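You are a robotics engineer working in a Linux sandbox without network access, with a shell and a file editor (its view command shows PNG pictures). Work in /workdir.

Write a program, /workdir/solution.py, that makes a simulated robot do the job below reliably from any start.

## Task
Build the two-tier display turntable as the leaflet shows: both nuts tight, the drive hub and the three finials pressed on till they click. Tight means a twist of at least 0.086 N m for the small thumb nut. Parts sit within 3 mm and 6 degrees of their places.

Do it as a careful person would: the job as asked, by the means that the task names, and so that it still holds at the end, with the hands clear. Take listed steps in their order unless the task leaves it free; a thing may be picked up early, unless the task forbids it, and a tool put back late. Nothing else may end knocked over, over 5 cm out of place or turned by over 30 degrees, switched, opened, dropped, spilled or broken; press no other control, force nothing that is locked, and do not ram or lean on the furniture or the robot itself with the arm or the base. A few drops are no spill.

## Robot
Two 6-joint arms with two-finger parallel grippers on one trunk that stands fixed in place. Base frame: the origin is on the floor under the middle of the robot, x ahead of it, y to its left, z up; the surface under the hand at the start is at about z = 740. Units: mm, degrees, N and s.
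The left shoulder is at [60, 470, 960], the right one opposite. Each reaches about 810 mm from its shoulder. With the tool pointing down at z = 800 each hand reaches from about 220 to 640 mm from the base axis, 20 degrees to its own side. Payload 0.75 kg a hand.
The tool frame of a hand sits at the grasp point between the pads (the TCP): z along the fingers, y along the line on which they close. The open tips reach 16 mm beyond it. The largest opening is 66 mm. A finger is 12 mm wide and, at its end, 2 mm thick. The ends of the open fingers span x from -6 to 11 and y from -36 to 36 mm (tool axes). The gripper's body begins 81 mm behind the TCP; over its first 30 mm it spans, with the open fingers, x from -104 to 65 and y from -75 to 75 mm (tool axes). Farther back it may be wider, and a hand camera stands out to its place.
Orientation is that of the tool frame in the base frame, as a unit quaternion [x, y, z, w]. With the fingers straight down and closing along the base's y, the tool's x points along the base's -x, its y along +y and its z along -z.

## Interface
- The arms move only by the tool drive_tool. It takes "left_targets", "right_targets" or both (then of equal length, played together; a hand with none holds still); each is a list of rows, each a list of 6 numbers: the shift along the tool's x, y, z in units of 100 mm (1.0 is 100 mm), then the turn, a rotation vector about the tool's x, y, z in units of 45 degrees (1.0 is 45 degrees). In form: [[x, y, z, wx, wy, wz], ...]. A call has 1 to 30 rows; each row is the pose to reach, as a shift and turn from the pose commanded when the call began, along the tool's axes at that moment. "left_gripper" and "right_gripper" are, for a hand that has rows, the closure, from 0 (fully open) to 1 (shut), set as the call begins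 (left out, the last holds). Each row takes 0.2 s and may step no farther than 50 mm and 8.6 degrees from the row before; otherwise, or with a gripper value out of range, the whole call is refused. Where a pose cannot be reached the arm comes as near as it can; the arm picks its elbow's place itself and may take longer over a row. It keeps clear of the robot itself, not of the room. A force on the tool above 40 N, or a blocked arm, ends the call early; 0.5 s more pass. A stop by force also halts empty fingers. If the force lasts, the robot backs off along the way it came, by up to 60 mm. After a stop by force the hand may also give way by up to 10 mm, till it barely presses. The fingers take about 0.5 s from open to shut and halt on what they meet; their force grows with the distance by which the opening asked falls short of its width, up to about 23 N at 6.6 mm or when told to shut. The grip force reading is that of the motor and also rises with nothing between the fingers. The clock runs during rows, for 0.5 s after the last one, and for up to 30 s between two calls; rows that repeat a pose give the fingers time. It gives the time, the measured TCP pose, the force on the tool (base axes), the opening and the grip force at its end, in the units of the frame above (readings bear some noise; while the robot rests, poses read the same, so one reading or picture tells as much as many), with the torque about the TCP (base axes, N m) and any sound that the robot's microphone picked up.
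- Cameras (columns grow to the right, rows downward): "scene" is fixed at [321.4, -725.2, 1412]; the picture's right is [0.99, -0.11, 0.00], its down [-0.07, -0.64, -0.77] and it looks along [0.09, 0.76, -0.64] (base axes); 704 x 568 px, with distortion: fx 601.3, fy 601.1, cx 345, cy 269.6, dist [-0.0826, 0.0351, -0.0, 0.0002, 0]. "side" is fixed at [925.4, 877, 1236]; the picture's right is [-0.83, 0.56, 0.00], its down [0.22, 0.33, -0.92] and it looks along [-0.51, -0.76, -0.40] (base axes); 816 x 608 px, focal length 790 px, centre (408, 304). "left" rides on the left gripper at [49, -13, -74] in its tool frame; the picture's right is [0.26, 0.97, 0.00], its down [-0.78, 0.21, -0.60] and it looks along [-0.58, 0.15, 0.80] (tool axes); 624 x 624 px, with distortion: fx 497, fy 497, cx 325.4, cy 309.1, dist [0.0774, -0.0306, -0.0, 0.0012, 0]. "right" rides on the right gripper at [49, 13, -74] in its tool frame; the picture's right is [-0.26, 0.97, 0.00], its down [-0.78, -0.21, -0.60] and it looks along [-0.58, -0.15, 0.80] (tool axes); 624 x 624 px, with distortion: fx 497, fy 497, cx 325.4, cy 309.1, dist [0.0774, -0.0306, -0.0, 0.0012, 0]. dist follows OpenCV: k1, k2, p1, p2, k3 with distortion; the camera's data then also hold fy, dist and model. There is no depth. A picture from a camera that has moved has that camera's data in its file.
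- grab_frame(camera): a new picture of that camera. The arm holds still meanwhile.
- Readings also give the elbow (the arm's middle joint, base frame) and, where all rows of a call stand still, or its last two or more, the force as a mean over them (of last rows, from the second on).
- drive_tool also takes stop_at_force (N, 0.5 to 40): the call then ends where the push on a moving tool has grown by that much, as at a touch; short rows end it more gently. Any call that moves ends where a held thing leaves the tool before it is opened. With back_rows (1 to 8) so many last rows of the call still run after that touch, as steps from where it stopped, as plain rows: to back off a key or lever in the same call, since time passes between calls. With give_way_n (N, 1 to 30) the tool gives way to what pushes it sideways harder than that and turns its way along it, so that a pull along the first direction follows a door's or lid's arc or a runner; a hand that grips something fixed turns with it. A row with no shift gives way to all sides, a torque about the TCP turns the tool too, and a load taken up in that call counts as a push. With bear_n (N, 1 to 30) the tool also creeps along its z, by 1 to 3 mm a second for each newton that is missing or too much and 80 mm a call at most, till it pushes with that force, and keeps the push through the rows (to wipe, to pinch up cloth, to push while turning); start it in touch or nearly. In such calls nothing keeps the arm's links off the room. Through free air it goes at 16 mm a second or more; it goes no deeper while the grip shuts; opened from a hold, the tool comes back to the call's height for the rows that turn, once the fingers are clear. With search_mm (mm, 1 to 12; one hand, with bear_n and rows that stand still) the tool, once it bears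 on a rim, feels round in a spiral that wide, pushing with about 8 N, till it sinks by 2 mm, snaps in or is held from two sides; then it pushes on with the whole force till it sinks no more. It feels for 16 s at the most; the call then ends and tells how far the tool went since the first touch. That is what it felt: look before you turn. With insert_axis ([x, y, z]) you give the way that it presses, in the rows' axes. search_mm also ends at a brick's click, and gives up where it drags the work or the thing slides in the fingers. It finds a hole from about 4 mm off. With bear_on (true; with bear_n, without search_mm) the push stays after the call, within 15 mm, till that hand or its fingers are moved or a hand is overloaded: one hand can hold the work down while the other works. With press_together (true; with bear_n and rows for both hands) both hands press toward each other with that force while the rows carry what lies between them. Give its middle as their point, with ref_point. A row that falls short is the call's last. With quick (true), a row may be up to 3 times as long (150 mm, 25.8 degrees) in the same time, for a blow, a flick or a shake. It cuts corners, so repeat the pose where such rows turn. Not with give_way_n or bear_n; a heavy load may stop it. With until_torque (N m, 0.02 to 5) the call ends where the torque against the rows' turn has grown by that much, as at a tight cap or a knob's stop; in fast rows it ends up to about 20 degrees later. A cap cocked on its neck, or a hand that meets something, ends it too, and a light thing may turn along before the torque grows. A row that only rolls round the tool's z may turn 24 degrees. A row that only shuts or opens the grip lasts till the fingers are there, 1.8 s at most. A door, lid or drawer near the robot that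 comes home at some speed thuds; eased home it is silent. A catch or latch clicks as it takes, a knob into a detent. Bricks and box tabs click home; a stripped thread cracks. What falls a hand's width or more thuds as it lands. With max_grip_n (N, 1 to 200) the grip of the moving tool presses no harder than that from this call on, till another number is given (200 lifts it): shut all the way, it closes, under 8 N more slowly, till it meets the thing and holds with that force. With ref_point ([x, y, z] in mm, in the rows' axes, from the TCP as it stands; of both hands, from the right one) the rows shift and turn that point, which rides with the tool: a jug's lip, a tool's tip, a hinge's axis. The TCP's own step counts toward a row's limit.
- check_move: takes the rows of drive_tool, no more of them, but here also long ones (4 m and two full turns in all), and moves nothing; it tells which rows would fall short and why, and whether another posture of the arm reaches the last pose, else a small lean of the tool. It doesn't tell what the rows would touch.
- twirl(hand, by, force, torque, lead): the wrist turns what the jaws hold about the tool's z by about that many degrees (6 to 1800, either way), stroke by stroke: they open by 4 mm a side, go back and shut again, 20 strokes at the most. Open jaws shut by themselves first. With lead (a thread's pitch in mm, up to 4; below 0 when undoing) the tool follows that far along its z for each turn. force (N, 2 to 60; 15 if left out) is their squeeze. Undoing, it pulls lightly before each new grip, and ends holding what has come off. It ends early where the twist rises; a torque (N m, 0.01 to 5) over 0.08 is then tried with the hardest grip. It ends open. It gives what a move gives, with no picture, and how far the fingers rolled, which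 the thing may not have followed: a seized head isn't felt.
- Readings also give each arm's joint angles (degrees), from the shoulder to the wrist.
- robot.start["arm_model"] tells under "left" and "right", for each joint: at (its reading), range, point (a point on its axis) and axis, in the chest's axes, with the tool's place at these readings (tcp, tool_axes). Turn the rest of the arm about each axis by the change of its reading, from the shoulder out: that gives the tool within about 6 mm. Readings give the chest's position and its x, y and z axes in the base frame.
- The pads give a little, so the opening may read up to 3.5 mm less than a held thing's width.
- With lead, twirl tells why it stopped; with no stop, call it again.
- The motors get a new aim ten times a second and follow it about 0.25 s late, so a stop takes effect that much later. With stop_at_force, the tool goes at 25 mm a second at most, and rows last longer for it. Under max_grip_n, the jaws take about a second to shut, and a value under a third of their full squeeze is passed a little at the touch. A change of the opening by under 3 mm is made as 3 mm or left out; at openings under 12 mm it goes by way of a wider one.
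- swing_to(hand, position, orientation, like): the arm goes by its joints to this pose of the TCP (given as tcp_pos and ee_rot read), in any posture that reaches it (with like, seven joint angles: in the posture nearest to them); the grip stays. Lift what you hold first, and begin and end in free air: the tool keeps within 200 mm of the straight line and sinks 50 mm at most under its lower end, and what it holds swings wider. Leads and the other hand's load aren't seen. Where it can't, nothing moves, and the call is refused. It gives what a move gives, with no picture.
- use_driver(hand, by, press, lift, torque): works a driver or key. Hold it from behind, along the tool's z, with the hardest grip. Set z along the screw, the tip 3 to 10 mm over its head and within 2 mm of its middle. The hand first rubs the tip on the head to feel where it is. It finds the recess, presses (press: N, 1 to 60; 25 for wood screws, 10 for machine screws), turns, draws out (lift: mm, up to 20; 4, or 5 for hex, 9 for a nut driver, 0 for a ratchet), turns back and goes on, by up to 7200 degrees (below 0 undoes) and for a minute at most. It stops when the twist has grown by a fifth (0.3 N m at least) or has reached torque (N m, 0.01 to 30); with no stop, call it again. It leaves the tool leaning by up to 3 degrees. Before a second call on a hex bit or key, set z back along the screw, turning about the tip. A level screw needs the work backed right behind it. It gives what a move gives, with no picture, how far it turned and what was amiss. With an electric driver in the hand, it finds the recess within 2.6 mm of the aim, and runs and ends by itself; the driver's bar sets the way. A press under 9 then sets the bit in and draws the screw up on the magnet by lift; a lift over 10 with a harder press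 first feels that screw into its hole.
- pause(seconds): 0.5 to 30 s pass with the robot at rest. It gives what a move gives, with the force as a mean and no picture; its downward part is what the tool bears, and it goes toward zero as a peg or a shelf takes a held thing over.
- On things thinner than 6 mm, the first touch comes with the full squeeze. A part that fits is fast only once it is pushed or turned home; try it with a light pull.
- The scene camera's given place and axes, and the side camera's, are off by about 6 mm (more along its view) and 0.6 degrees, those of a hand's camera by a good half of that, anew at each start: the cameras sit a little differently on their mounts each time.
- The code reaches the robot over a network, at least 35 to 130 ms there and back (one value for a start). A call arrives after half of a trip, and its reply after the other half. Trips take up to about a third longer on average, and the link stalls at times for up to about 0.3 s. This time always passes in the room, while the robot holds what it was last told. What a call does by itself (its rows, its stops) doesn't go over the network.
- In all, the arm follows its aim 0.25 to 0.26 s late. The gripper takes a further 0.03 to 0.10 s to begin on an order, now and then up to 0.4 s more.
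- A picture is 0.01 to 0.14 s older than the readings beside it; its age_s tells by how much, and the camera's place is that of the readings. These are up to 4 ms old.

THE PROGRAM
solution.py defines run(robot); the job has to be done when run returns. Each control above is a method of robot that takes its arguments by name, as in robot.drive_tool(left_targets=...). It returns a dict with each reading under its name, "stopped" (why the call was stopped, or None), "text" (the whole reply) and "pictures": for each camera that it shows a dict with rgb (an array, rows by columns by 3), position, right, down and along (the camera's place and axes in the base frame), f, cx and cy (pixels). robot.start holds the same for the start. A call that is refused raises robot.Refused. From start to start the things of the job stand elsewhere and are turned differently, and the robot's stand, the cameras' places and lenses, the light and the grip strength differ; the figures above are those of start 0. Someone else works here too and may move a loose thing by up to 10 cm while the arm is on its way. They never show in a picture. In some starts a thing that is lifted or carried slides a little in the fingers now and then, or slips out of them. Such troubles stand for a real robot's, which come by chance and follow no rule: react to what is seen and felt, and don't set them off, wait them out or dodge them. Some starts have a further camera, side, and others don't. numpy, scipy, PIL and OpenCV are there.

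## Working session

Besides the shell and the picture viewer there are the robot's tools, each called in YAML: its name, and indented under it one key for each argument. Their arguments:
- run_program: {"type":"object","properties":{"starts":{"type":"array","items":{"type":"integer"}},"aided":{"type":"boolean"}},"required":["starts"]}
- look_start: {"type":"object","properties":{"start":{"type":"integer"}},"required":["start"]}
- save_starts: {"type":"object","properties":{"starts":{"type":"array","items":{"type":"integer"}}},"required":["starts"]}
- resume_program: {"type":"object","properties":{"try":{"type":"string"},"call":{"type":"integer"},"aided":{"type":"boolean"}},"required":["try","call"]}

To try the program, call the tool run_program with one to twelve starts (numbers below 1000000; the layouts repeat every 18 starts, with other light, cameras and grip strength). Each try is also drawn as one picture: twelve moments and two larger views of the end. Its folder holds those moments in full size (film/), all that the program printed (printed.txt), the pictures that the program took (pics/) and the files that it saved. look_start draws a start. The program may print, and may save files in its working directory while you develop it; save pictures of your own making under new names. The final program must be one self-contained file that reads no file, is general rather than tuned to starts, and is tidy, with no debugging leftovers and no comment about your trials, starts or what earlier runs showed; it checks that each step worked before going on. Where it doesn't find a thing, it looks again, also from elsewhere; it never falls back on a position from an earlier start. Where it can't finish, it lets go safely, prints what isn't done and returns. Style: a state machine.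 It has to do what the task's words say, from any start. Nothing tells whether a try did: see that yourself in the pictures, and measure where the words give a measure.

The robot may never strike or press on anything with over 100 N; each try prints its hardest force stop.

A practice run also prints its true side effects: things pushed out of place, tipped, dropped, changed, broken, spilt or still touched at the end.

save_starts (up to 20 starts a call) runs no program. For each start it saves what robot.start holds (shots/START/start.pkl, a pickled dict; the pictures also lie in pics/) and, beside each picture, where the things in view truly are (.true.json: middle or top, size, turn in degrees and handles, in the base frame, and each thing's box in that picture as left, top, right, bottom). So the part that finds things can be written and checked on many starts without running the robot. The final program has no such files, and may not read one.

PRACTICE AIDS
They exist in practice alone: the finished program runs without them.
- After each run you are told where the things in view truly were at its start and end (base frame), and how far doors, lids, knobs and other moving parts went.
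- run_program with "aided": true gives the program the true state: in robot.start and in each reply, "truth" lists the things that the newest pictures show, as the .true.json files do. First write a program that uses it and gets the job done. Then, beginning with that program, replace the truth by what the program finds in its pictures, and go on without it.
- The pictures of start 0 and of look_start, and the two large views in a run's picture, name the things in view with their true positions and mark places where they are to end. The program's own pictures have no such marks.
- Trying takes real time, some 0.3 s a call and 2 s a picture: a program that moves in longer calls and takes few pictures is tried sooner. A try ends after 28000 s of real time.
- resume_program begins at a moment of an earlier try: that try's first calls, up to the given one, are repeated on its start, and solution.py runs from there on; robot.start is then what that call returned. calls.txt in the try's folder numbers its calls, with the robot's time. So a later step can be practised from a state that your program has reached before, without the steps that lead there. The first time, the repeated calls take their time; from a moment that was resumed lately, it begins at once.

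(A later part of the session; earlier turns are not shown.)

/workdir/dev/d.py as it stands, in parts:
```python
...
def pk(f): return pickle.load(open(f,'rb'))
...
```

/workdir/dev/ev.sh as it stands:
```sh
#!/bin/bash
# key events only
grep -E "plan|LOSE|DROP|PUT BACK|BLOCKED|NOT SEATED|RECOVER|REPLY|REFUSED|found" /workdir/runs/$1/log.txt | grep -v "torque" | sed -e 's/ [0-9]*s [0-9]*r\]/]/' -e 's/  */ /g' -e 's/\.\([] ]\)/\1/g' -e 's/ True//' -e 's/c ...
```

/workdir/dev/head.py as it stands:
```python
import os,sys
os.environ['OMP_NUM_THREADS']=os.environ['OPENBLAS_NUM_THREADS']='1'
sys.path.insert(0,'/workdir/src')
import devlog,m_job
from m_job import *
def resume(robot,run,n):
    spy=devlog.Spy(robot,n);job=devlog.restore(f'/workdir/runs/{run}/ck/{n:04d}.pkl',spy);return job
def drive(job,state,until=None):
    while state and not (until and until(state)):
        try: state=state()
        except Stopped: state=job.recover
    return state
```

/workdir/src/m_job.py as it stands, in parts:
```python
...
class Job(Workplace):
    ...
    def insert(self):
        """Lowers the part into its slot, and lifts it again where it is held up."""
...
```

run_program:
  starts: [0,5,9,10,13,17]

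```text
start 0: the program ran to its end; ended at 2499 s after 1773 calls; force stops 13, the hardest at 58 N; side effects: none; picture: runs/034_start0/film.png
truly, at the start (base frame, mm): green gear motor middle [626.0, -85.0, 767.0], turned -101.0 degrees; roller bracket middle [300.0, 208.0, 766.0], turned 138.0 degrees; orange roller middle [365.0, -65.0, 762.0], turned -179.0 degrees; roller bracket middle [361.0, 23.0, 766.0], turned 29.0 degrees; orange roller middle [365.0, -123.0, 762.0], turned -179.0 degrees; roller bracket middle [311.0, 502.0, 766.0], turned 119.0 degrees; orange roller middle [365.0, -181.0, 762.0], turned -179.0 degrees; roller bracket middle [342.0, 236.0, 766.0], turned 29.0 degrees; orange roller middle [365.0, -239.0, 762.0], turned -179.0 degrees; black platter middle [523.0, 445.0, 766.0], turned -32.0 degrees; pillar middle [505.0, -60.0, 788.0], turned -90.0 degrees; pillar middle [505.0, -110.0, 788.0], turned -90.0 degrees; pillar middle [505.0, -160.0, 788.0], turned -90.0 degrees; white upper tier middle [595.0, -220.0, 771.0], turned -90.0 degrees; small thumb nut middle [287.0, 130.0, 755.0], turned 142.0 degrees; small thumb nut middle [587.0, -357.0, 747.0], turned 173.0 degrees
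truly, at the end (base frame, mm): green gear motor middle [490.0, 66.0, 779.0], turned -90.0 degrees; roller bracket middle [441.0, 139.0, 778.0], turned 135.0 degrees; orange roller middle [441.0, 139.0, 791.0], turned -135.0 degrees; roller bracket middle [538.0, 44.0, 778.0], turned -45.0 degrees; orange roller middle [537.0, 139.0, 791.0], turned -44.0 degrees; roller bracket middle [442.0, 43.0, 778.0], turned 45.0 degrees; orange roller middle [441.0, 42.0, 791.0], turned -45.0 degrees; roller bracket middle [537.0, 139.0, 778.0], turned 45.0 degrees; orange roller middle [537.0, 44.0, 791.0], turned 45.0 degrees; black platter middle [489.0, 90.0, 813.0], turned -120.0 degrees; pillar middle [489.0, 142.0, 848.0], turned -86.0 degrees; pillar middle [444.0, 64.0, 848.0], turned -62.0 degrees; pillar middle [534.0, 64.0, 848.0], turned -166.0 degrees; white upper tier middle [488.0, 90.0, 883.0], turned 0.0 degrees; small thumb nut middle [518.0, 77.0, 787.0], turned 65.0 degrees; small thumb nut middle [461.0, 77.0, 787.0], turned -52.0 degrees

start 5: the program ran to its end; ended at 3078 s after 1555 calls; force stops 0; side effects: none; picture: runs/034_start5/film.png
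truly, at the start (base frame, mm): green gear motor middle [658.0, 218.0, 767.0], turned -109.0 degrees; roller bracket middle [362.0, 123.0, 766.0], turned -180.0 degrees; orange roller middle [365.0, 35.0, 762.0], turned -176.0 degrees; roller bracket middle [361.0, 581.0, 766.0], turned 108.0 degrees; orange roller middle [365.0, -23.0, 762.0], turned -176.0 degrees; roller bracket middle [442.0, 311.0, 766.0], turned -23.0 degrees; orange roller middle [365.0, -81.0, 762.0], turned -176.0 degrees; roller bracket middle [326.0, 432.0, 766.0], turned 150.0 degrees; orange roller middle [365.0, -139.0, 762.0], turned -176.0 degrees; black platter middle [562.0, 517.0, 768.0], turned 34.0 degrees; pillar middle [505.0, 40.0, 788.0], turned -90.0 degrees; pillar middle [505.0, -10.0, 788.0], turned -90.0 degrees; pillar middle [505.0, -60.0, 788.0], turned -90.0 degrees; white upper tier middle [595.0, -120.0, 771.0], turned -90.0 degrees; small thumb nut middle [343.0, 184.0, 755.0], turned 15.0 degrees; small thumb nut middle [358.0, -176.0, 755.0], turned 52.0 degrees
truly, at the end (base frame, mm): green gear motor middle [490.0, 165.0, 779.0], turned -90.0 degrees; roller bracket middle [441.0, 239.0, 778.0], turned 135.0 degrees; orange roller middle [441.0, 142.0, 791.0], turned 133.0 degrees; roller bracket middle [441.0, 142.0, 778.0], turned 45.0 degrees; orange roller middle [538.0, 238.0, 791.0], turned -45.0 degrees; roller bracket middle [538.0, 239.0, 778.0], turned -135.0 degrees; orange roller middle [537.0, 143.0, 791.0], turned -135.0 degrees; roller bracket middle [538.0, 143.0, 778.0], turned 135.0 degrees; orange roller middle [441.0, 238.0, 791.0], turned -135.0 degrees; black platter middle [489.0, 190.0, 813.0], turned 1.0 degrees; pillar middle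 [534.0, 164.0, 848.0], turned -75.0 degrees; pillar middle [488.0, 242.0, 848.0], turned -78.0 degrees; pillar middle [443.0, 163.0, 847.0], turned 162.0 degrees; white upper tier middle [490.0, 191.0, 888.0], turned 0.0 degrees; small thumb nut middle [461.0, 177.0, 787.0], turned 15.0 degrees; small thumb nut middle [518.0, 177.0, 787.0], turned 117.0 degrees
Not done: 2 of 3 pillar parts are not in place and fast.
Not done: 1 of 1 tier parts are not in place and fast.
Not done: 3 of 3 finial parts are not in place and fast.

start 9: the program ran to its end; ended at 1675 s after 1160 calls; force stops 0; side effects: none; picture: runs/034_start9/film.png
truly, at the start (base frame, mm): green gear motor middle [571.0, -35.0, 767.0], turned -166.0 degrees; roller bracket middle [339.0, 443.0, 766.0], turned -4.0 degrees; orange roller middle [365.0, -15.0, 762.0], turned 166.0 degrees; roller bracket middle [627.0, 282.0, 766.0], turned 150.0 degrees; orange roller middle [365.0, -73.0, 762.0], turned 166.0 degrees; roller bracket middle [324.0, 488.0, 766.0], turned 87.0 degrees; orange roller middle [365.0, -131.0, 762.0], turned 166.0 degrees; roller bracket middle [306.0, 384.0, 766.0], turned -95.0 degrees; orange roller middle [365.0, -189.0, 762.0], turned 166.0 degrees; black platter middle [519.0, 467.0, 768.0], turned -92.0 degrees; pillar middle [505.0, -10.0, 788.0], turned -90.0 degrees; pillar middle [505.0, -60.0, 788.0], turned -90.0 degrees; pillar middle [505.0, -110.0, 788.0], turned -90.0 degrees; white upper tier middle [595.0, -170.0, 771.0], turned -90.0 degrees; small thumb nut middle [320.0, -224.0, 755.0], turned -101.0 degrees; small thumb nut middle [481.0, -221.0, 755.0], turned 21.0 degrees
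truly, at the end (base frame, mm): green gear motor middle [488.0, 116.0, 779.0], turned -90.0 degrees; roller bracket middle [440.0, 189.0, 778.0], turned -45.0 degrees; orange roller middle [537.0, 189.0, 791.0], turned -45.0 degrees; roller bracket middle [536.0, 93.0, 778.0], turned 135.0 degrees; orange roller middle [440.0, 188.0, 791.0], turned 64.0 degrees; roller bracket middle [440.0, 92.0, 778.0], turned 45.0 degrees; orange roller middle [536.0, 93.0, 791.0], turned -134.0 degrees; roller bracket middle [536.0, 188.0, 778.0], turned -135.0 degrees; orange roller middle [440.0, 93.0, 791.0], turned -45.0 degrees; black platter middle [487.0, 141.0, 813.0], turned -119.0 degrees; pillar middle [486.0, 193.0, 848.0], turned -81.0 degrees; pillar middle [532.0, 116.0, 848.0], turned -89.0 degrees; pillar middle [442.0, 114.0, 848.0], turned -49.0 degrees; white upper tier middle [486.0, 141.0, 883.0], turned 1.0 degrees; small thumb nut middle [459.0, 127.0, 787.0], turned 79.0 degrees; small thumb nut middle [517.0, 127.0, 787.0], turned 38.0 degrees

start 10: the program ran to its end; ended at 958 s after 565 calls; force stops 0; side effects: none; picture: runs/034_start10/film.png
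truly, at the start (base frame, mm): green gear motor middle [618.0, -157.0, 767.0], turned -173.0 degrees; roller bracket middle [367.0, 336.0, 766.0], turned 125.0 degrees; orange roller middle [365.0, -165.0, 762.0], turned 173.0 degrees; roller bracket middle [479.0, 364.0, 766.0], turned 119.0 degrees; orange roller middle [365.0, -223.0, 762.0], turned 173.0 degrees; roller bracket middle [551.0, 118.0, 766.0], turned 107.0 degrees; orange roller middle [365.0, -281.0, 762.0], turned 173.0 degrees; roller bracket middle [410.0, 390.0, 766.0], turned -123.0 degrees; orange roller middle [365.0, -339.0, 762.0], turned 173.0 degrees; black platter middle [530.0, 235.0, 771.0], turned -90.0 degrees; pillar middle [505.0, -160.0, 788.0], turned -90.0 degrees; pillar middle [505.0, -210.0, 788.0], turned -90.0 degrees; pillar middle [505.0, -260.0, 788.0], turned -90.0 degrees; white upper tier middle [595.0, -320.0, 771.0], turned -90.0 degrees; small thumb nut middle [367.0, -12.0, 755.0], turned -119.0 degrees; small thumb nut middle [611.0, -59.0, 755.0], turned 69.0 degrees
truly, at the end (base frame, mm): green gear motor middle [490.0, -36.0, 779.0], turned -90.0 degrees; roller bracket middle [367.0, 336.0, 766.0], turned 125.0 degrees; orange roller middle [365.0, -165.0, 762.0], turned -104.0 degrees; roller bracket middle [479.0, 364.0, 766.0], turned 119.0 degrees; orange roller middle [365.0, -223.0, 762.0], turned -104.0 degrees; roller bracket middle [551.0, 118.0, 766.0], turned 107.0 degrees; orange roller middle [365.0, -281.0, 762.0], turned -104.0 degrees; roller bracket middle [410.0, 390.0, 766.0], turned -123.0 degrees; orange roller middle [365.0, -339.0, 762.0], turned -104.0 degrees; black platter middle [530.0, 235.0, 771.0], turned -90.0 degrees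; pillar middle [505.0, -160.0, 788.0], turned -90.0 degrees; pillar middle [505.0, -210.0, 788.0], turned -90.0 degrees; pillar middle [505.0, -260.0, 788.0], turned -90.0 degrees; white upper tier middle [595.0, -320.0, 771.0], turned -90.0 degrees; small thumb nut middle [461.0, -25.0, 787.0], turned -126.0 degrees; small thumb nut middle [613.0, -59.0, 755.0], turned 72.0 degrees
Not done: 1 of 2 nut parts are not in place and fast.
Not done: 1 of 1 hub parts are not in place and fast.
Not done: 4 of 4 bracket parts are not in place and fast.
Not done: 4 of 4 roller parts are not in place and fast.
Not done: 1 of 1 platter parts are not in place and fast.
Not done: 3 of 3 pillar parts are not in place and fast.
Not done: 1 of 1 tier parts are not in place and fast.
Not done: 3 of 3 finial parts are not in place and fast.

start 13: the program ran to its end; ended at 1842 s after 1359 calls; force stops 1, the hardest at 40 N; side effects: none; picture: runs/034_start13/film.png
truly, at the start (base frame, mm): green gear motor middle [612.0, 81.0, 767.0], turned -90.0 degrees; roller bracket middle [377.0, 301.0, 766.0], turned -170.0 degrees; orange roller middle [415.0, 85.0, 762.0], turned 175.0 degrees; roller bracket middle [648.0, 400.0, 766.0], turned -172.0 degrees; orange roller middle [415.0, 27.0, 762.0], turned 175.0 degrees; roller bracket middle [377.0, 237.0, 766.0], turned -121.0 degrees; orange roller middle [415.0, -31.0, 762.0], turned 175.0 degrees; roller bracket middle [369.0, 379.0, 766.0], turned -21.0 degrees; orange roller middle [415.0, -89.0, 762.0], turned 175.0 degrees; black platter middle [573.0, 604.0, 766.0], turned 127.0 degrees; pillar middle [555.0, 90.0, 788.0], turned -90.0 degrees; pillar middle [555.0, 40.0, 788.0], turned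 -90.0 degrees; pillar middle [555.0, -10.0, 788.0], turned -90.0 degrees; white upper tier middle [645.0, -70.0, 771.0], turned -90.0 degrees; small thumb nut middle [699.0, 301.0, 755.0], turned 156.0 degrees; small thumb nut middle [558.0, -187.0, 755.0], turned 54.0 degrees
truly, at the end (base frame, mm): green gear motor middle [539.0, 215.0, 779.0], turned -90.0 degrees; roller bracket middle [587.0, 289.0, 778.0], turned -135.0 degrees; orange roller middle [490.0, 289.0, 791.0], turned -135.0 degrees; roller bracket middle [587.0, 193.0, 778.0], turned 135.0 degrees; orange roller middle [587.0, 289.0, 791.0], turned -44.0 degrees; roller bracket middle [491.0, 192.0, 778.0], turned -135.0 degrees; orange roller middle [587.0, 193.0, 791.0], turned -135.0 degrees; roller bracket middle [491.0, 289.0, 778.0], turned -45.0 degrees; orange roller middle [490.0, 191.0, 791.0], turned 135.0 degrees; black platter middle [539.0, 239.0, 813.0], turned 123.0 degrees; pillar middle [495.0, 211.0, 848.0], turned 135.0 degrees; pillar middle [536.0, 291.0, 848.0], turned -74.0 degrees; pillar middle [585.0, 215.0, 848.0], turned -60.0 degrees; white upper tier middle [538.0, 239.0, 883.0], turned 3.0 degrees; small thumb nut middle [510.0, 226.0, 787.0], turned 23.0 degrees; small thumb nut middle [568.0, 226.0, 787.0], turned 126.0 degrees

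start 17: the program ran to its end; ended at 780 s after 379 calls; force stops 0; side effects: none; picture: runs/034_start17/film.png
truly, at the start (base frame, mm): green gear motor middle [435.0, -130.0, 767.0], turned 15.0 degrees; roller bracket middle [336.0, 449.0, 766.0], turned -171.0 degrees; orange roller middle [365.0, 135.0, 762.0], turned -155.0 degrees; roller bracket middle [299.0, 232.0, 766.0], turned -119.0 degrees; orange roller middle [365.0, 77.0, 762.0], turned -154.0 degrees; roller bracket middle [492.0, 413.0, 766.0], turned -73.0 degrees; orange roller middle [365.0, 19.0, 762.0], turned -154.0 degrees; roller bracket middle [331.0, 660.0, 766.0], turned -72.0 degrees; orange roller middle [365.0, -39.0, 762.0], turned -154.0 degrees; black platter middle [530.0, 606.0, 769.0], turned 109.0 degrees; pillar middle [505.0, 140.0, 788.0], turned -90.0 degrees; pillar middle [505.0, 90.0, 788.0], turned -90.0 degrees; pillar middle [505.0, 40.0, 788.0], turned -90.0 degrees; white upper tier middle [595.0, -20.0, 771.0], turned -90.0 degrees; small thumb nut middle [314.0, -35.0, 755.0], turned -122.0 degrees; small thumb nut middle [617.0, -112.0, 755.0], turned -66.0 degrees
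truly, at the end (base frame, mm): green gear motor middle [490.0, 264.0, 779.0], turned -90.0 degrees; roller bracket middle [336.0, 449.0, 766.0], turned -171.0 degrees; orange roller middle [365.0, 135.0, 762.0], turned -155.0 degrees; roller bracket middle [299.0, 232.0, 766.0], turned -119.0 degrees; orange roller middle [365.0, 77.0, 762.0], turned -154.0 degrees; roller bracket middle [492.0, 413.0, 766.0], turned -73.0 degrees; orange roller middle [365.0, 19.0, 762.0], turned -154.0 degrees; roller bracket middle [331.0, 660.0, 766.0], turned -72.0 degrees; orange roller middle [365.0, -39.0, 762.0], turned -154.0 degrees; black platter middle [530.0, 606.0, 769.0], turned 109.0 degrees; pillar middle [505.0, 140.0, 788.0], turned -90.0 degrees; pillar middle [505.0, 90.0, 788.0], turned -90.0 degrees; pillar middle [505.0, 40.0, 788.0], turned -90.0 degrees; white upper tier middle [595.0, -20.0, 771.0], turned -90.0 degrees; small thumb nut middle [519.0, 276.0, 787.0], turned -91.0 degrees; small thumb nut middle [617.0, -112.0, 755.0], turned -66.0 degrees
Not done: 1 of 2 nut parts are not in place and fast.
Not done: 1 of 1 hub parts are not in place and fast.
Not done: 4 of 4 bracket parts are not in place and fast.
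Not done: 4 of 4 roller parts are not in place and fast.
Not done: 1 of 1 platter parts are not in place and fast.
Not done: 3 of 3 pillar parts are not in place and fast.
Not done: 1 of 1 tier parts are not in place and fast.
Not done: 3 of 3 finial parts are not in place and fast.
```

```bash
cd /workdir; for s in 0 9 13; do echo "== $s"; W=120 dev/ev.sh 034_start$s | grep -v "plan \(bracket\|roller\)" | tail -n 62; done
```

```text
== 0
[505] plan hub [310 21 759] left to [488 87 791] 1.1 0.1 tilt 5
[538] REPLY swing_to None ['heard: snap']
[689] PUT BACK 0
[723] PUT BACK 0
[768] BLOCKED 14.0
[783] BLOCKED 12.4
[799] BLOCKED 12.5
[816] BLOCKED 12.5
[819] PUT BACK 4
[823] REPLY swing_to stopped (right hand): the force on the tool passed its limit at 40 N (the readings are from after t
[823] RECOVER
[832] REPLY swing_to stopped (right hand): the force on the tool passed its limit at 58 N (the readings are from after t
[832] RECOVER
[841] REPLY swing_to stopped (right hand): the force on the tool passed its limit at 52 N (the readings are from after t
[841] RECOVER
[850] REPLY swing_to stopped (right hand): the force on the tool passed its limit at 53 N (the readings are from after t
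[850] RECOVER
[859] REPLY swing_to stopped (right hand): the force on the tool passed its limit at 58 N (the readings are from after t
[859] RECOVER
[867] REPLY swing_to stopped (right hand): the force on the tool passed its limit at 48 N (the readings are from after t
[867] RECOVER
[876] REPLY swing_to stopped (right hand): the force on the tool passed its limit at 58 N (the readings are from after t
[876] RECOVER
[884] REPLY swing_to stopped (right hand): the force on the tool passed its limit at 46 N (the readings are from after t
[884] RECOVER
[893] REPLY swing_to stopped (right hand): the force on the tool passed its limit at 52 N (the readings are from after t
[893] RECOVER
[904] REPLY swing_to stopped (right hand): the force on the tool passed its limit at 42 N (the readings are from after t
[904] RECOVER
[916] REPLY swing_to stopped (right hand): the force on the tool passed its limit at 48 N (the readings are from after t
[916] RECOVER
[925] REPLY swing_to stopped (right hand): the force on the tool passed its limit at 48 N (the readings are from after t
[925] RECOVER
[936] REPLY swing_to stopped (right hand): the force on the tool passed its limit at 42 N (the readings are from after t
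[936] RECOVER
[970] NOT SEATED
[970] LOSE bracket [536 39 783]
[1002] found bracket VAGUE [ 304 -248 760] [59 83 83]
[1008] found bracket [ 304 -249 760] [59 83 83]
[1091] BLOCKED 4.9
[1109] BLOCKED 4.4
[1248] plan platter [524 444 769] left to [489 88 807] 0.1 0.1 tilt 4
[1285] plan pillar [ 503 -163 792] right to [534 61 812] 4.9 5.2 tilt 40
[1329] plan pillar [ 503 -113 792] right to [443 62 813] 1.6 2.3 tilt 25
[1374] plan pillar [503 -63 792] left to [488 141 813] 3.5 3.5 tilt 35
[1422] plan tier [ 593 -223 774] right to [488 88 876] 4.7 5.6 tilt 40
[1468] plan finial [ 321 -331 762] right to [531 61 881] 4.7 8.0 tilt 40
[1487] PUT BACK 0.5
[1507] plan finial [ 427 -312 762] right to [531 61 881] 4.7 7.9 tilt 40
[1527] PUT BACK 0.5
[1543] plan finial [ 428 -312 762] right to [532 61 881] 5.7 7.8 tilt 40
[1563] PUT BACK 0.5
[1585] plan finial [ 429 -311 762] right to [532 61 881] 6.9 8.0 tilt 40
[1602] PUT BACK 0.5
[1618] plan finial [ 322 -330 762] right to [532 61 881] 5.8 7.9 tilt 40
[1636] PUT BACK 0.5
[1654] plan finial [ 429 -311 762] right to [531 61 881] 7.9 7.8 tilt 40
[1685] REPLY swing_to None ['heard: snap']
[1694] plan finial [ 323 -330 762] right to [442 62 881] 2.4 4.3 tilt 26
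[1729] REPLY swing_to None ['heard: snap']
[1735] plan finial [363 60 763] left to [487 139 881] 0.6 0.7 tilt 10
[1763] REPLY swing_to None ['heard: snap']
== 9
[70] found nut [ 324 -221 758] [-0 0 8]
[70] plan motor [576 -32 770] right to [319 86 753] False 9.0 11.7 tilt 25
[100] plan motor [315 75 770] left to [495 129 765] 0.0 0.4 tilt 0
[137] plan nut [ 324 -221 758] right to [466 129 784] 4.1 7.3 tilt 40
[267] plan nut [ 485 -218 758] right to [340 0 753] False 0.0 9.5 tilt 0
[296] plan nut [340 1 758] left to [522 129 784] 0.0 0.4 tilt 0
[430] plan hub [307 13 760] left to [493 143 790] 0.4 0.1 tilt 5
[461] REPLY swing_to None ['heard: snap']
[759] plan platter [526 472 769] left to [494 143 806] 0.1 0.0 tilt 6
[793] plan pillar [509 -57 791] left to [539 118 812] 4.4 3.1 tilt 35
[832] plan pillar [510 -7 791] left to [493 196 812] 1.8 1.6 tilt 25
[873] plan pillar [ 509 -107 792] right to [448 118 813] 3.6 5.2 tilt 35
[917] plan tier [ 599 -167 775] right to [368 -41 772] False 0.6 10.2 tilt 15
[943] plan tier [367 -40 781] left to [492 144 876] 0.3 0.3 tilt 10
[993] plan finial [ 401 -252 762] right to [447 118 881] 4.7 5.8 tilt 40
[1025] REPLY swing_to None ['heard: snap']
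[1031] plan finial [ 611 -262 762] right to [315 0 753] False 0.8 9.2 tilt 5
[1057] plan finial [315 0 762] left to [490 195 881] 0.1 0.1 tilt 5
[1088] REPLY swing_to None ['heard: snap']
[1094] plan finial [ 566 -265 762] right to [315 0 753] False 0.1 11.2 tilt 5
[1121] plan finial [316 0 762] left to [537 118 881] 0.6 1.6 tilt 10
[1151] REPLY swing_to None ['heard: snap']
== 13
[70] found nut [ 559 -181 754] [1 1 8]
[70] plan finial [709 155 758] left to [365 110 749] False 9.3 17.2 tilt 40
[100] plan pillar [556 95 788] left to [446 386 757] False 6.1 27.1 tilt 45
[132] plan motor [613 86 767] left to [541 231 761] 3.1 3.2 tilt 25
[165] plan nut [701 306 754] left to [512 231 780] 2.6 1.7 tilt 25
[309] plan nut [ 559 -181 754] right to [365 0 749] False 0.2 9.1 tilt 1
[339] plan nut [365 0 754] left to [571 231 780] 0.1 0.0 tilt 0
[472] plan hub [ 516 -156 754] right to [365 0 749] False 0.5 10.3 tilt 5
[499] plan hub [365 1 756] left to [540 245 787] 0.7 0.0 tilt 0
[555] REPLY swing_to None ['heard: snap']
[833] plan platter [574 608 764] left to [541 246 803] 0.1 0.0 tilt 4
[867] plan pillar [556 -5 788] left to [586 221 808] 4.0 2.3 tilt 30
[913] plan pillar [556 45 788] left to [538 299 808] 2.2 1.0 tilt 20
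[954] plan pillar [480 404 757] left to [495 219 809] 6.1 6.1 tilt 45
[956] LOSE pillar [480 404 757]
[960] REPLY swing_to stopped (left hand): the force on the tool passed its limit at 40 N (the readings are from after th
[960] RECOVER
[961] DROP GRASP
[1040] found pillar VAGUE [484 399 753] [-24 88 24]
[1047] found pillar [484 398 755] [-24 87 24]
[1047] plan pillar [484 398 755] left to [496 219 809] 9.6 8.2 tilt 42
[1085] plan tier [646 -64 770] right to [416 61 767] False 5.6 13.0 tilt 35
[1112] plan tier [417 61 777] left to [539 246 872] 0.0 0.0 tilt 0
[1152] plan finial [ 360 -132 758] left to [585 222 877] 4.0 3.7 tilt 30
[1177] REPLY swing_to None ['heard: snap']
[1184] plan finial [358 -95 759] left to [538 297 877] 2.0 1.8 tilt 20
[1214] REPLY swing_to None ['heard: snap']
[1223] plan finial [366 110 759] left to [496 218 878] 0.1 0.1 tilt 5
[1270] NOT SEATED
[1270] LOSE finial [495 216 885]
[1293] found finial VAGUE [498 220 889] [-23 -4 -5]
[1299] found finial [496 220 890] [-23 -2 -7]
[1299] plan finial [496 220 890] left to [495 215 878] 0.6 0.5 tilt 13
[1352] REPLY swing_to None ['heard: snap']
```

```bash
cd /workdir && ls runs/034_start9/film; python - <<'EOF'
import sys;sys.path.insert(0,'dev')
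from t import *
ims=[]
for s in (0,9,13):
    fs=sorted(glob.glob(f'runs/034_start{s}/views/*.pkl'))[-2:]
    ims.append(np.vstack([cv2.resize(cv2.imdecode(pk(f)['picture']['jpg'],1),(500,500)) for f in fs]))
cv2.imwrite('pics/a.png',np.hstack(ims))
EOF
```

```text
00_0s.png
01_34s.png
02_87s.png
03_159s.png
04_246s.png
05_404s.png
06_557s.png
07_860s.png
08_1010s.png
09_1181s.png
10_1458s.png
11_1675s.png
```

View /workdir/pics/a.png

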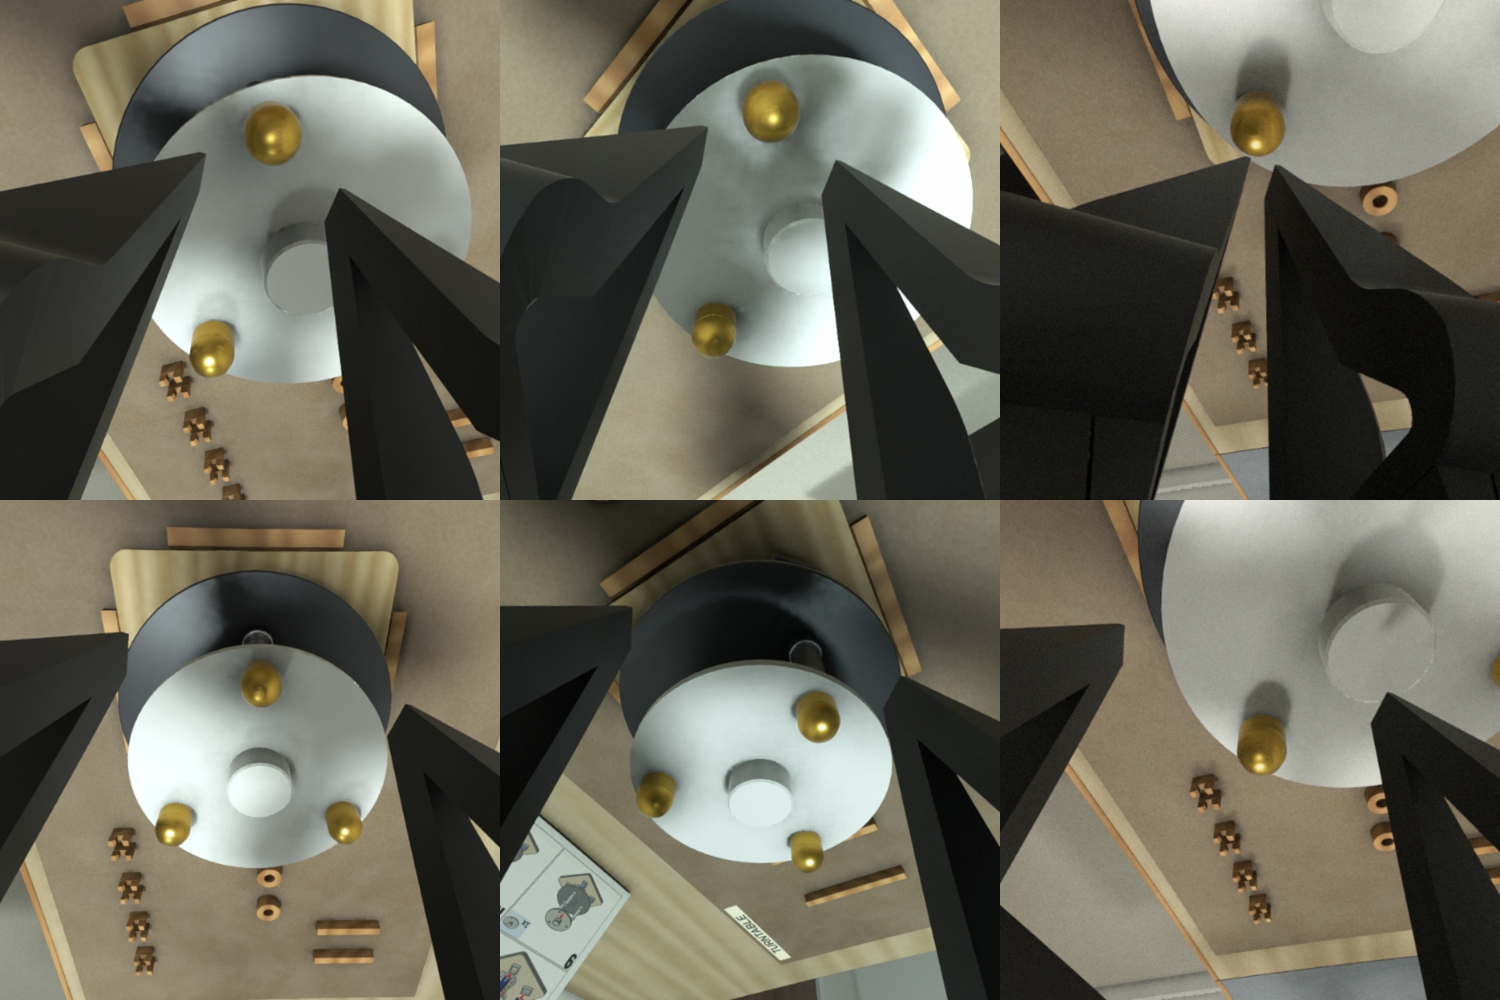

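```bash
cd /workdir && for s in 5 10 17; do echo "== $s"; W=120 dev/ev.sh 034_start$s | grep -v "plan \(bracket\|roller\)" | tail -n 60; grep "NO PLAN" runs/034_start$s/log.txt; done
```

```text
== 5
[64] found platter [566 515 765] [-6 0 4]
[64] found motor [661 215 765] [ -0 -0 -19]
[64] found bracket [365 580 765] [ -0 -0 108]
[64] found bracket [329 431 764] [ -0 0 150]
[64] found bracket [363 122 764] [ -0 0 180]
[64] found bracket [444 310 764] [ -0 0 156]
[64] found hub [549 -23 753] [ -0 -0 107]
[64] found roller [ 365 -140 761] [-69 69 69]
[64] found roller [365 -82 761] [-69 69 69]
[64] found roller [366 -24 761] [-69 70 69]
[64] found roller [366 34 761] [-69 69 69]
[64] found finial [569 64 757] [-0 -0 -6]
[64] found nut [345 183 753] [-0 0 1]
[64] found finial [ 518 -216 757] [-0 -0 2]
[64] found finial [420 21 757] [-0 0 1]
[64] found pillar [506 -61 787] [-0 -0 -5]
[64] found pillar [506 -11 786] [ 0 -0 2]
[64] found pillar [506 39 786] [-0 -0 0]
[64] found nut VAGUE [ 358 -177 753] [-0 0 1]
[71] found nut [ 358 -177 753] [0 0 9]
[71] plan finial [569 64 757] left to [315 75 748] False 3.4 12.5 tilt 25
[101] plan motor [661 215 765] left to [492 175 760] 9.8 3.9 tilt 30
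[142] plan nut [345 183 753] left to [463 175 778] 0.0 0.0 tilt 0
[167] BLOCKED 9.8
[268] plan nut [ 358 -177 753] right to [315 0 748] False 0.0 9.0 tilt 0
[299] plan nut [315 0 753] left to [521 174 778] 0.0 0.0 tilt 0
[418] plan pillar [506 -61 787] left to [381 375 756] False 7.5 26.1 tilt 50
[455] plan hub [549 -23 753] right to [315 0 748] False 8.3 13.3 tilt 30
[483] plan hub [315 0 754] left to [491 189 785] 0.4 0.1 tilt 5
[515] REPLY swing_to None ['heard: snap']
[812] plan platter [566 515 765] left to [492 189 801] 0.1 0.0 tilt 6
[845] plan pillar [506 39 786] left to [537 163 807] 1.1 0.6 tilt 15
[890] plan pillar [419 375 755] left to [447 163 807] 5.1 7.3 tilt 40
[892] LOSE pillar [419 375 755]
[910] found pillar VAGUE [417 371 753] [-126 2 127]
[916] found pillar [418 372 754] [-125 3 127]
[916] plan pillar [506 -11 786] left to [492 241 807] 2.1 1.6 tilt 25
[953] plan pillar [418 372 754] left to [525 501 756] False 0.0 22.0 tilt 1
[981] plan pillar [525 539 754] left to [446 163 807] 6.3 6.1 tilt 45
[989] plan pillar [532 538 752] left to [446 163 807] 5.8 6.1 tilt 44
[1032] plan tier [ 595 -122 770] right to [366 5 766] False 1.2 10.1 tilt 20
[1059] plan tier [366 6 776] left to [492 189 871] 0.1 0.0 tilt 0
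[1095] BLOCKED 8.0
[1118] BLOCKED 8.3
[1148] NOT SEATED
[1148] LOSE tier [490 188 888]
[1163] NOT SEATED
[1163] LOSE pillar [536 162 846]
[1179] NOT SEATED
[1179] LOSE pillar [491 240 846]
[1259] found pillar VAGUE [687 522 749] [-69 70 69]
[1265] LOSE pillar [687 522 749]
[1338] found pillar VAGUE [686 533 751] [ 70 70 -69]
[1344] LOSE pillar [686 533 751]
[1371] found pillar VAGUE [689 578 747] [ 70 70 -69]
[1423] LOSE pillar [689 578 747]
== 10
[70] found roller [ 367 -340 766] [-69 69 69]
[70] plan motor [ 620 -158 770] right to [325 36 752] False 1.7 13.6 tilt 25
[96] plan motor [316 31 772] right to [492 -25 764] 1.6 1.4 tilt 15
[132] plan nut [369 -13 758] right to [463 -25 784] 1.2 0.3 tilt 10
[273] plan nut [613 -60 758] right to [520 -26 783] 15.0 4.5 tilt 35
[298] BLOCKED 14.0
[318] BLOCKED 16.6
[331] BLOCKED 15.0
[339] PUT BACK 3.5
[362] plan nut [614 -60 760] right to [520 -25 783] 8.9 5.0 tilt 30
[364] LOSE nut [614 -60 760]
[375] found nut VAGUE [616 -59 758] [ 0 -0 -1]
[381] LOSE nut [616 -59 758]
[383] found nut [617 -59 756] [ 0 -0 6]
[389] LOSE nut [617 -59 756]
[391] found nut [616 -59 757] [ 0 -0 -2]
[391] plan nut [616 -59 757] right to [520 -25 783] 20.1 3.7 tilt 30
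[393] LOSE nut [616 -59 757]
[400] found nut [616 -58 756] [1 0 2]
[400] plan nut [616 -58 756] right to [520 -25 783] 19.1 3.7 tilt 30
[402] LOSE nut [616 -58 756]
[476] found nut [614 -60 759] [ 0 0 -1]
[476] plan nut [614 -60 759] right to [520 -25 783] 15.9 3.9 tilt 35
[484] LOSE nut [615 -59 759]
[558] found nut [614 -60 759] [ 0 -0 1]
[564] LOSE nut [614 -60 759]
[383 609s 793r] NO PLAN nut
[558 934s 1056r] NO PLAN nut
== 17
[70] found motor [ 439 -128 768] [ 0 0 106]
[77] found finial [694 120 760] [-0 -0 5]
[83] found finial [636 141 759] [ 0 -0 5]
[90] found nut [317 -34 756] [-0 0 5]
[90] plan motor [ 439 -128 768] right to [414 43 750] False 0.6 10.5 tilt 15
[118] plan motor [425 45 768] left to [492 277 762] 0.4 0.2 tilt 5
[157] plan nut [317 -34 756] left to [520 277 781] 0.3 0.0 tilt 0
[268] plan nut [ 621 -110 755] right to [315 0 750] False 3.2 11.6 tilt 30
[272] LOSE nut [ 621 -110 755]
[279] found nut [ 622 -109 755] [0 0 6]
[279] plan nut [ 622 -109 755] right to [315 0 750] False 3.9 10.9 tilt 25
[281] LOSE nut [ 622 -109 755]
[287] found nut [ 621 -110 755] [ 0 -0 8]
[287] plan nut [ 621 -110 755] right to [315 0 750] False 3.8 10.9 tilt 25
[289] LOSE nut [ 621 -110 755]
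[295] found nut [ 621 -110 756] [ 0 -0 -6]
[295] plan nut [ 621 -110 756] right to [315 0 750] False 3.2 11.6 tilt 30
[297] LOSE nut [ 621 -110 756]
[303] found nut [ 622 -109 754] [ 0 0 -4]
[303] plan nut [ 622 -109 754] right to [315 0 750] False 3.3 11.6 tilt 30
[305] LOSE nut [ 622 -109 754]
[312] found nut [ 622 -110 754] [ 0 -0 -4]
[312] plan nut [ 622 -110 754] right to [315 0 750] False 3.3 11.6 tilt 30
[314] LOSE nut [ 622 -110 754]
[321] found nut [ 621 -110 755] [ 0 0 -5]
[321] plan nut [ 621 -110 755] right to [315 0 750] False 3.2 11.6 tilt 30
[323] LOSE nut [ 621 -110 755]
[330] found nut [ 622 -109 754] [0 0 3]
[330] plan nut [ 622 -109 754] right to [315 0 750] False 3.7 10.9 tilt 25
[332] LOSE nut [ 622 -109 754]
[338] found nut [ 621 -110 756] [ 0 -0 -2]
[338] plan nut [ 621 -110 756] right to [315 0 750] False 3.3 10.9 tilt 25
[340] LOSE nut [ 621 -110 756]
[346] found nut [ 622 -110 754] [ 0 -0 2]
[346] plan nut [ 622 -110 754] right to [315 0 750] False 3.5 10.9 tilt 25
[348] LOSE nut [ 622 -110 754]
[354] found nut [ 622 -109 754] [ 0 -0 -4]
[354] plan nut [ 622 -109 754] right to [315 0 750] False 3.3 11.6 tilt 30
[356] LOSE nut [ 622 -109 754]
[363] found nut [ 622 -110 755] [0 0 2]
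[363] plan nut [ 622 -110 755] right to [315 0 750] False 3.5 10.9 tilt 25
[365] LOSE nut [ 622 -110 755]
[371] found nut [ 621 -110 755] [ 0 -0 -3]
[371] plan nut [ 621 -110 755] right to [315 0 750] False 3.3 11.6 tilt 30
[373] LOSE nut [ 621 -110 755]
```

```bash
cd /workdir && wc -l src/*.py dev/*.py && cat solution.py && ls runs | tail -20
```

```text
   109 src/a_geom.py
   150 src/b_shape.py
   262 src/c_view.py
   279 src/d_parts.py
    69 src/devlog.py
    73 src/e_chain.py
   261 src/f_arm.py
   183 src/g_world.py
   190 src/h_find.py
   168 src/i_spot.py
   271 src/j_scene.py
   217 src/k_plan.py
   101 src/l_work.py
   417 src/m_job.py
    14 dev/an1.py
     9 dev/an10.py
    25 dev/an11.py
     9 dev/an12.py
    25 dev/an13.py
    17 dev/an2.py
    13 dev/an3.py
    36 dev/an4.py
    16 dev/an5.py
    11 dev/an6.py
    17 dev/an7.py
    21 dev/an8.py
    17 dev/an9.py
    51 dev/base.py
    13 dev/c2.py
    26 dev/cal1.py
    11 dev/cam.py
    68 dev/d.py
     4 dev/ed.py
    63 dev/fing.py
    27 dev/fing2.py
     5 dev/full.py
     9 dev/h1.py
    10 dev/h2.py
    17 dev/hb.py
    12 dev/head.py
    17 dev/k1.py
    25 dev/k2.py
    70 dev/kin.py
    15 dev/mont.py
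     9 dev/n1.py
    13 dev/n2.py
     7 dev/n3.py
    15 dev/n4.py
    20 dev/ortho.py
    44 dev/p1.py
    24 dev/p2.py
    18 dev/p3.py
    93 dev/parts.py
    10 dev/pm.py
    36 dev/q1.py
    26 dev/s1.py
     9 dev/s2.py
     9 dev/s3.py
     6 dev/sol_dev.py
     6 dev/survey.py
    29 dev/t.py
    17 dev/tr.py
     5 dev/v1.py
    10 dev/v2.py
    12 dev/v3.py
    13 dev/v4.py
    16 dev/v5.py
  3870 total
import sys;sys.path.insert(0,'/workdir/dev')
from head import *
def run(robot):
    job=Job(devlog.Spy(robot))
    drive(job,job.survey)
030_start8
031_start0
031_start10
031_start11
031_start3
031_start6
031_start9
032_start12
032_start13
032_start14
032_start15
032_start16
032_start17
033_start12
034_start0
034_start10
034_start13
034_start17
034_start5
034_start9
```

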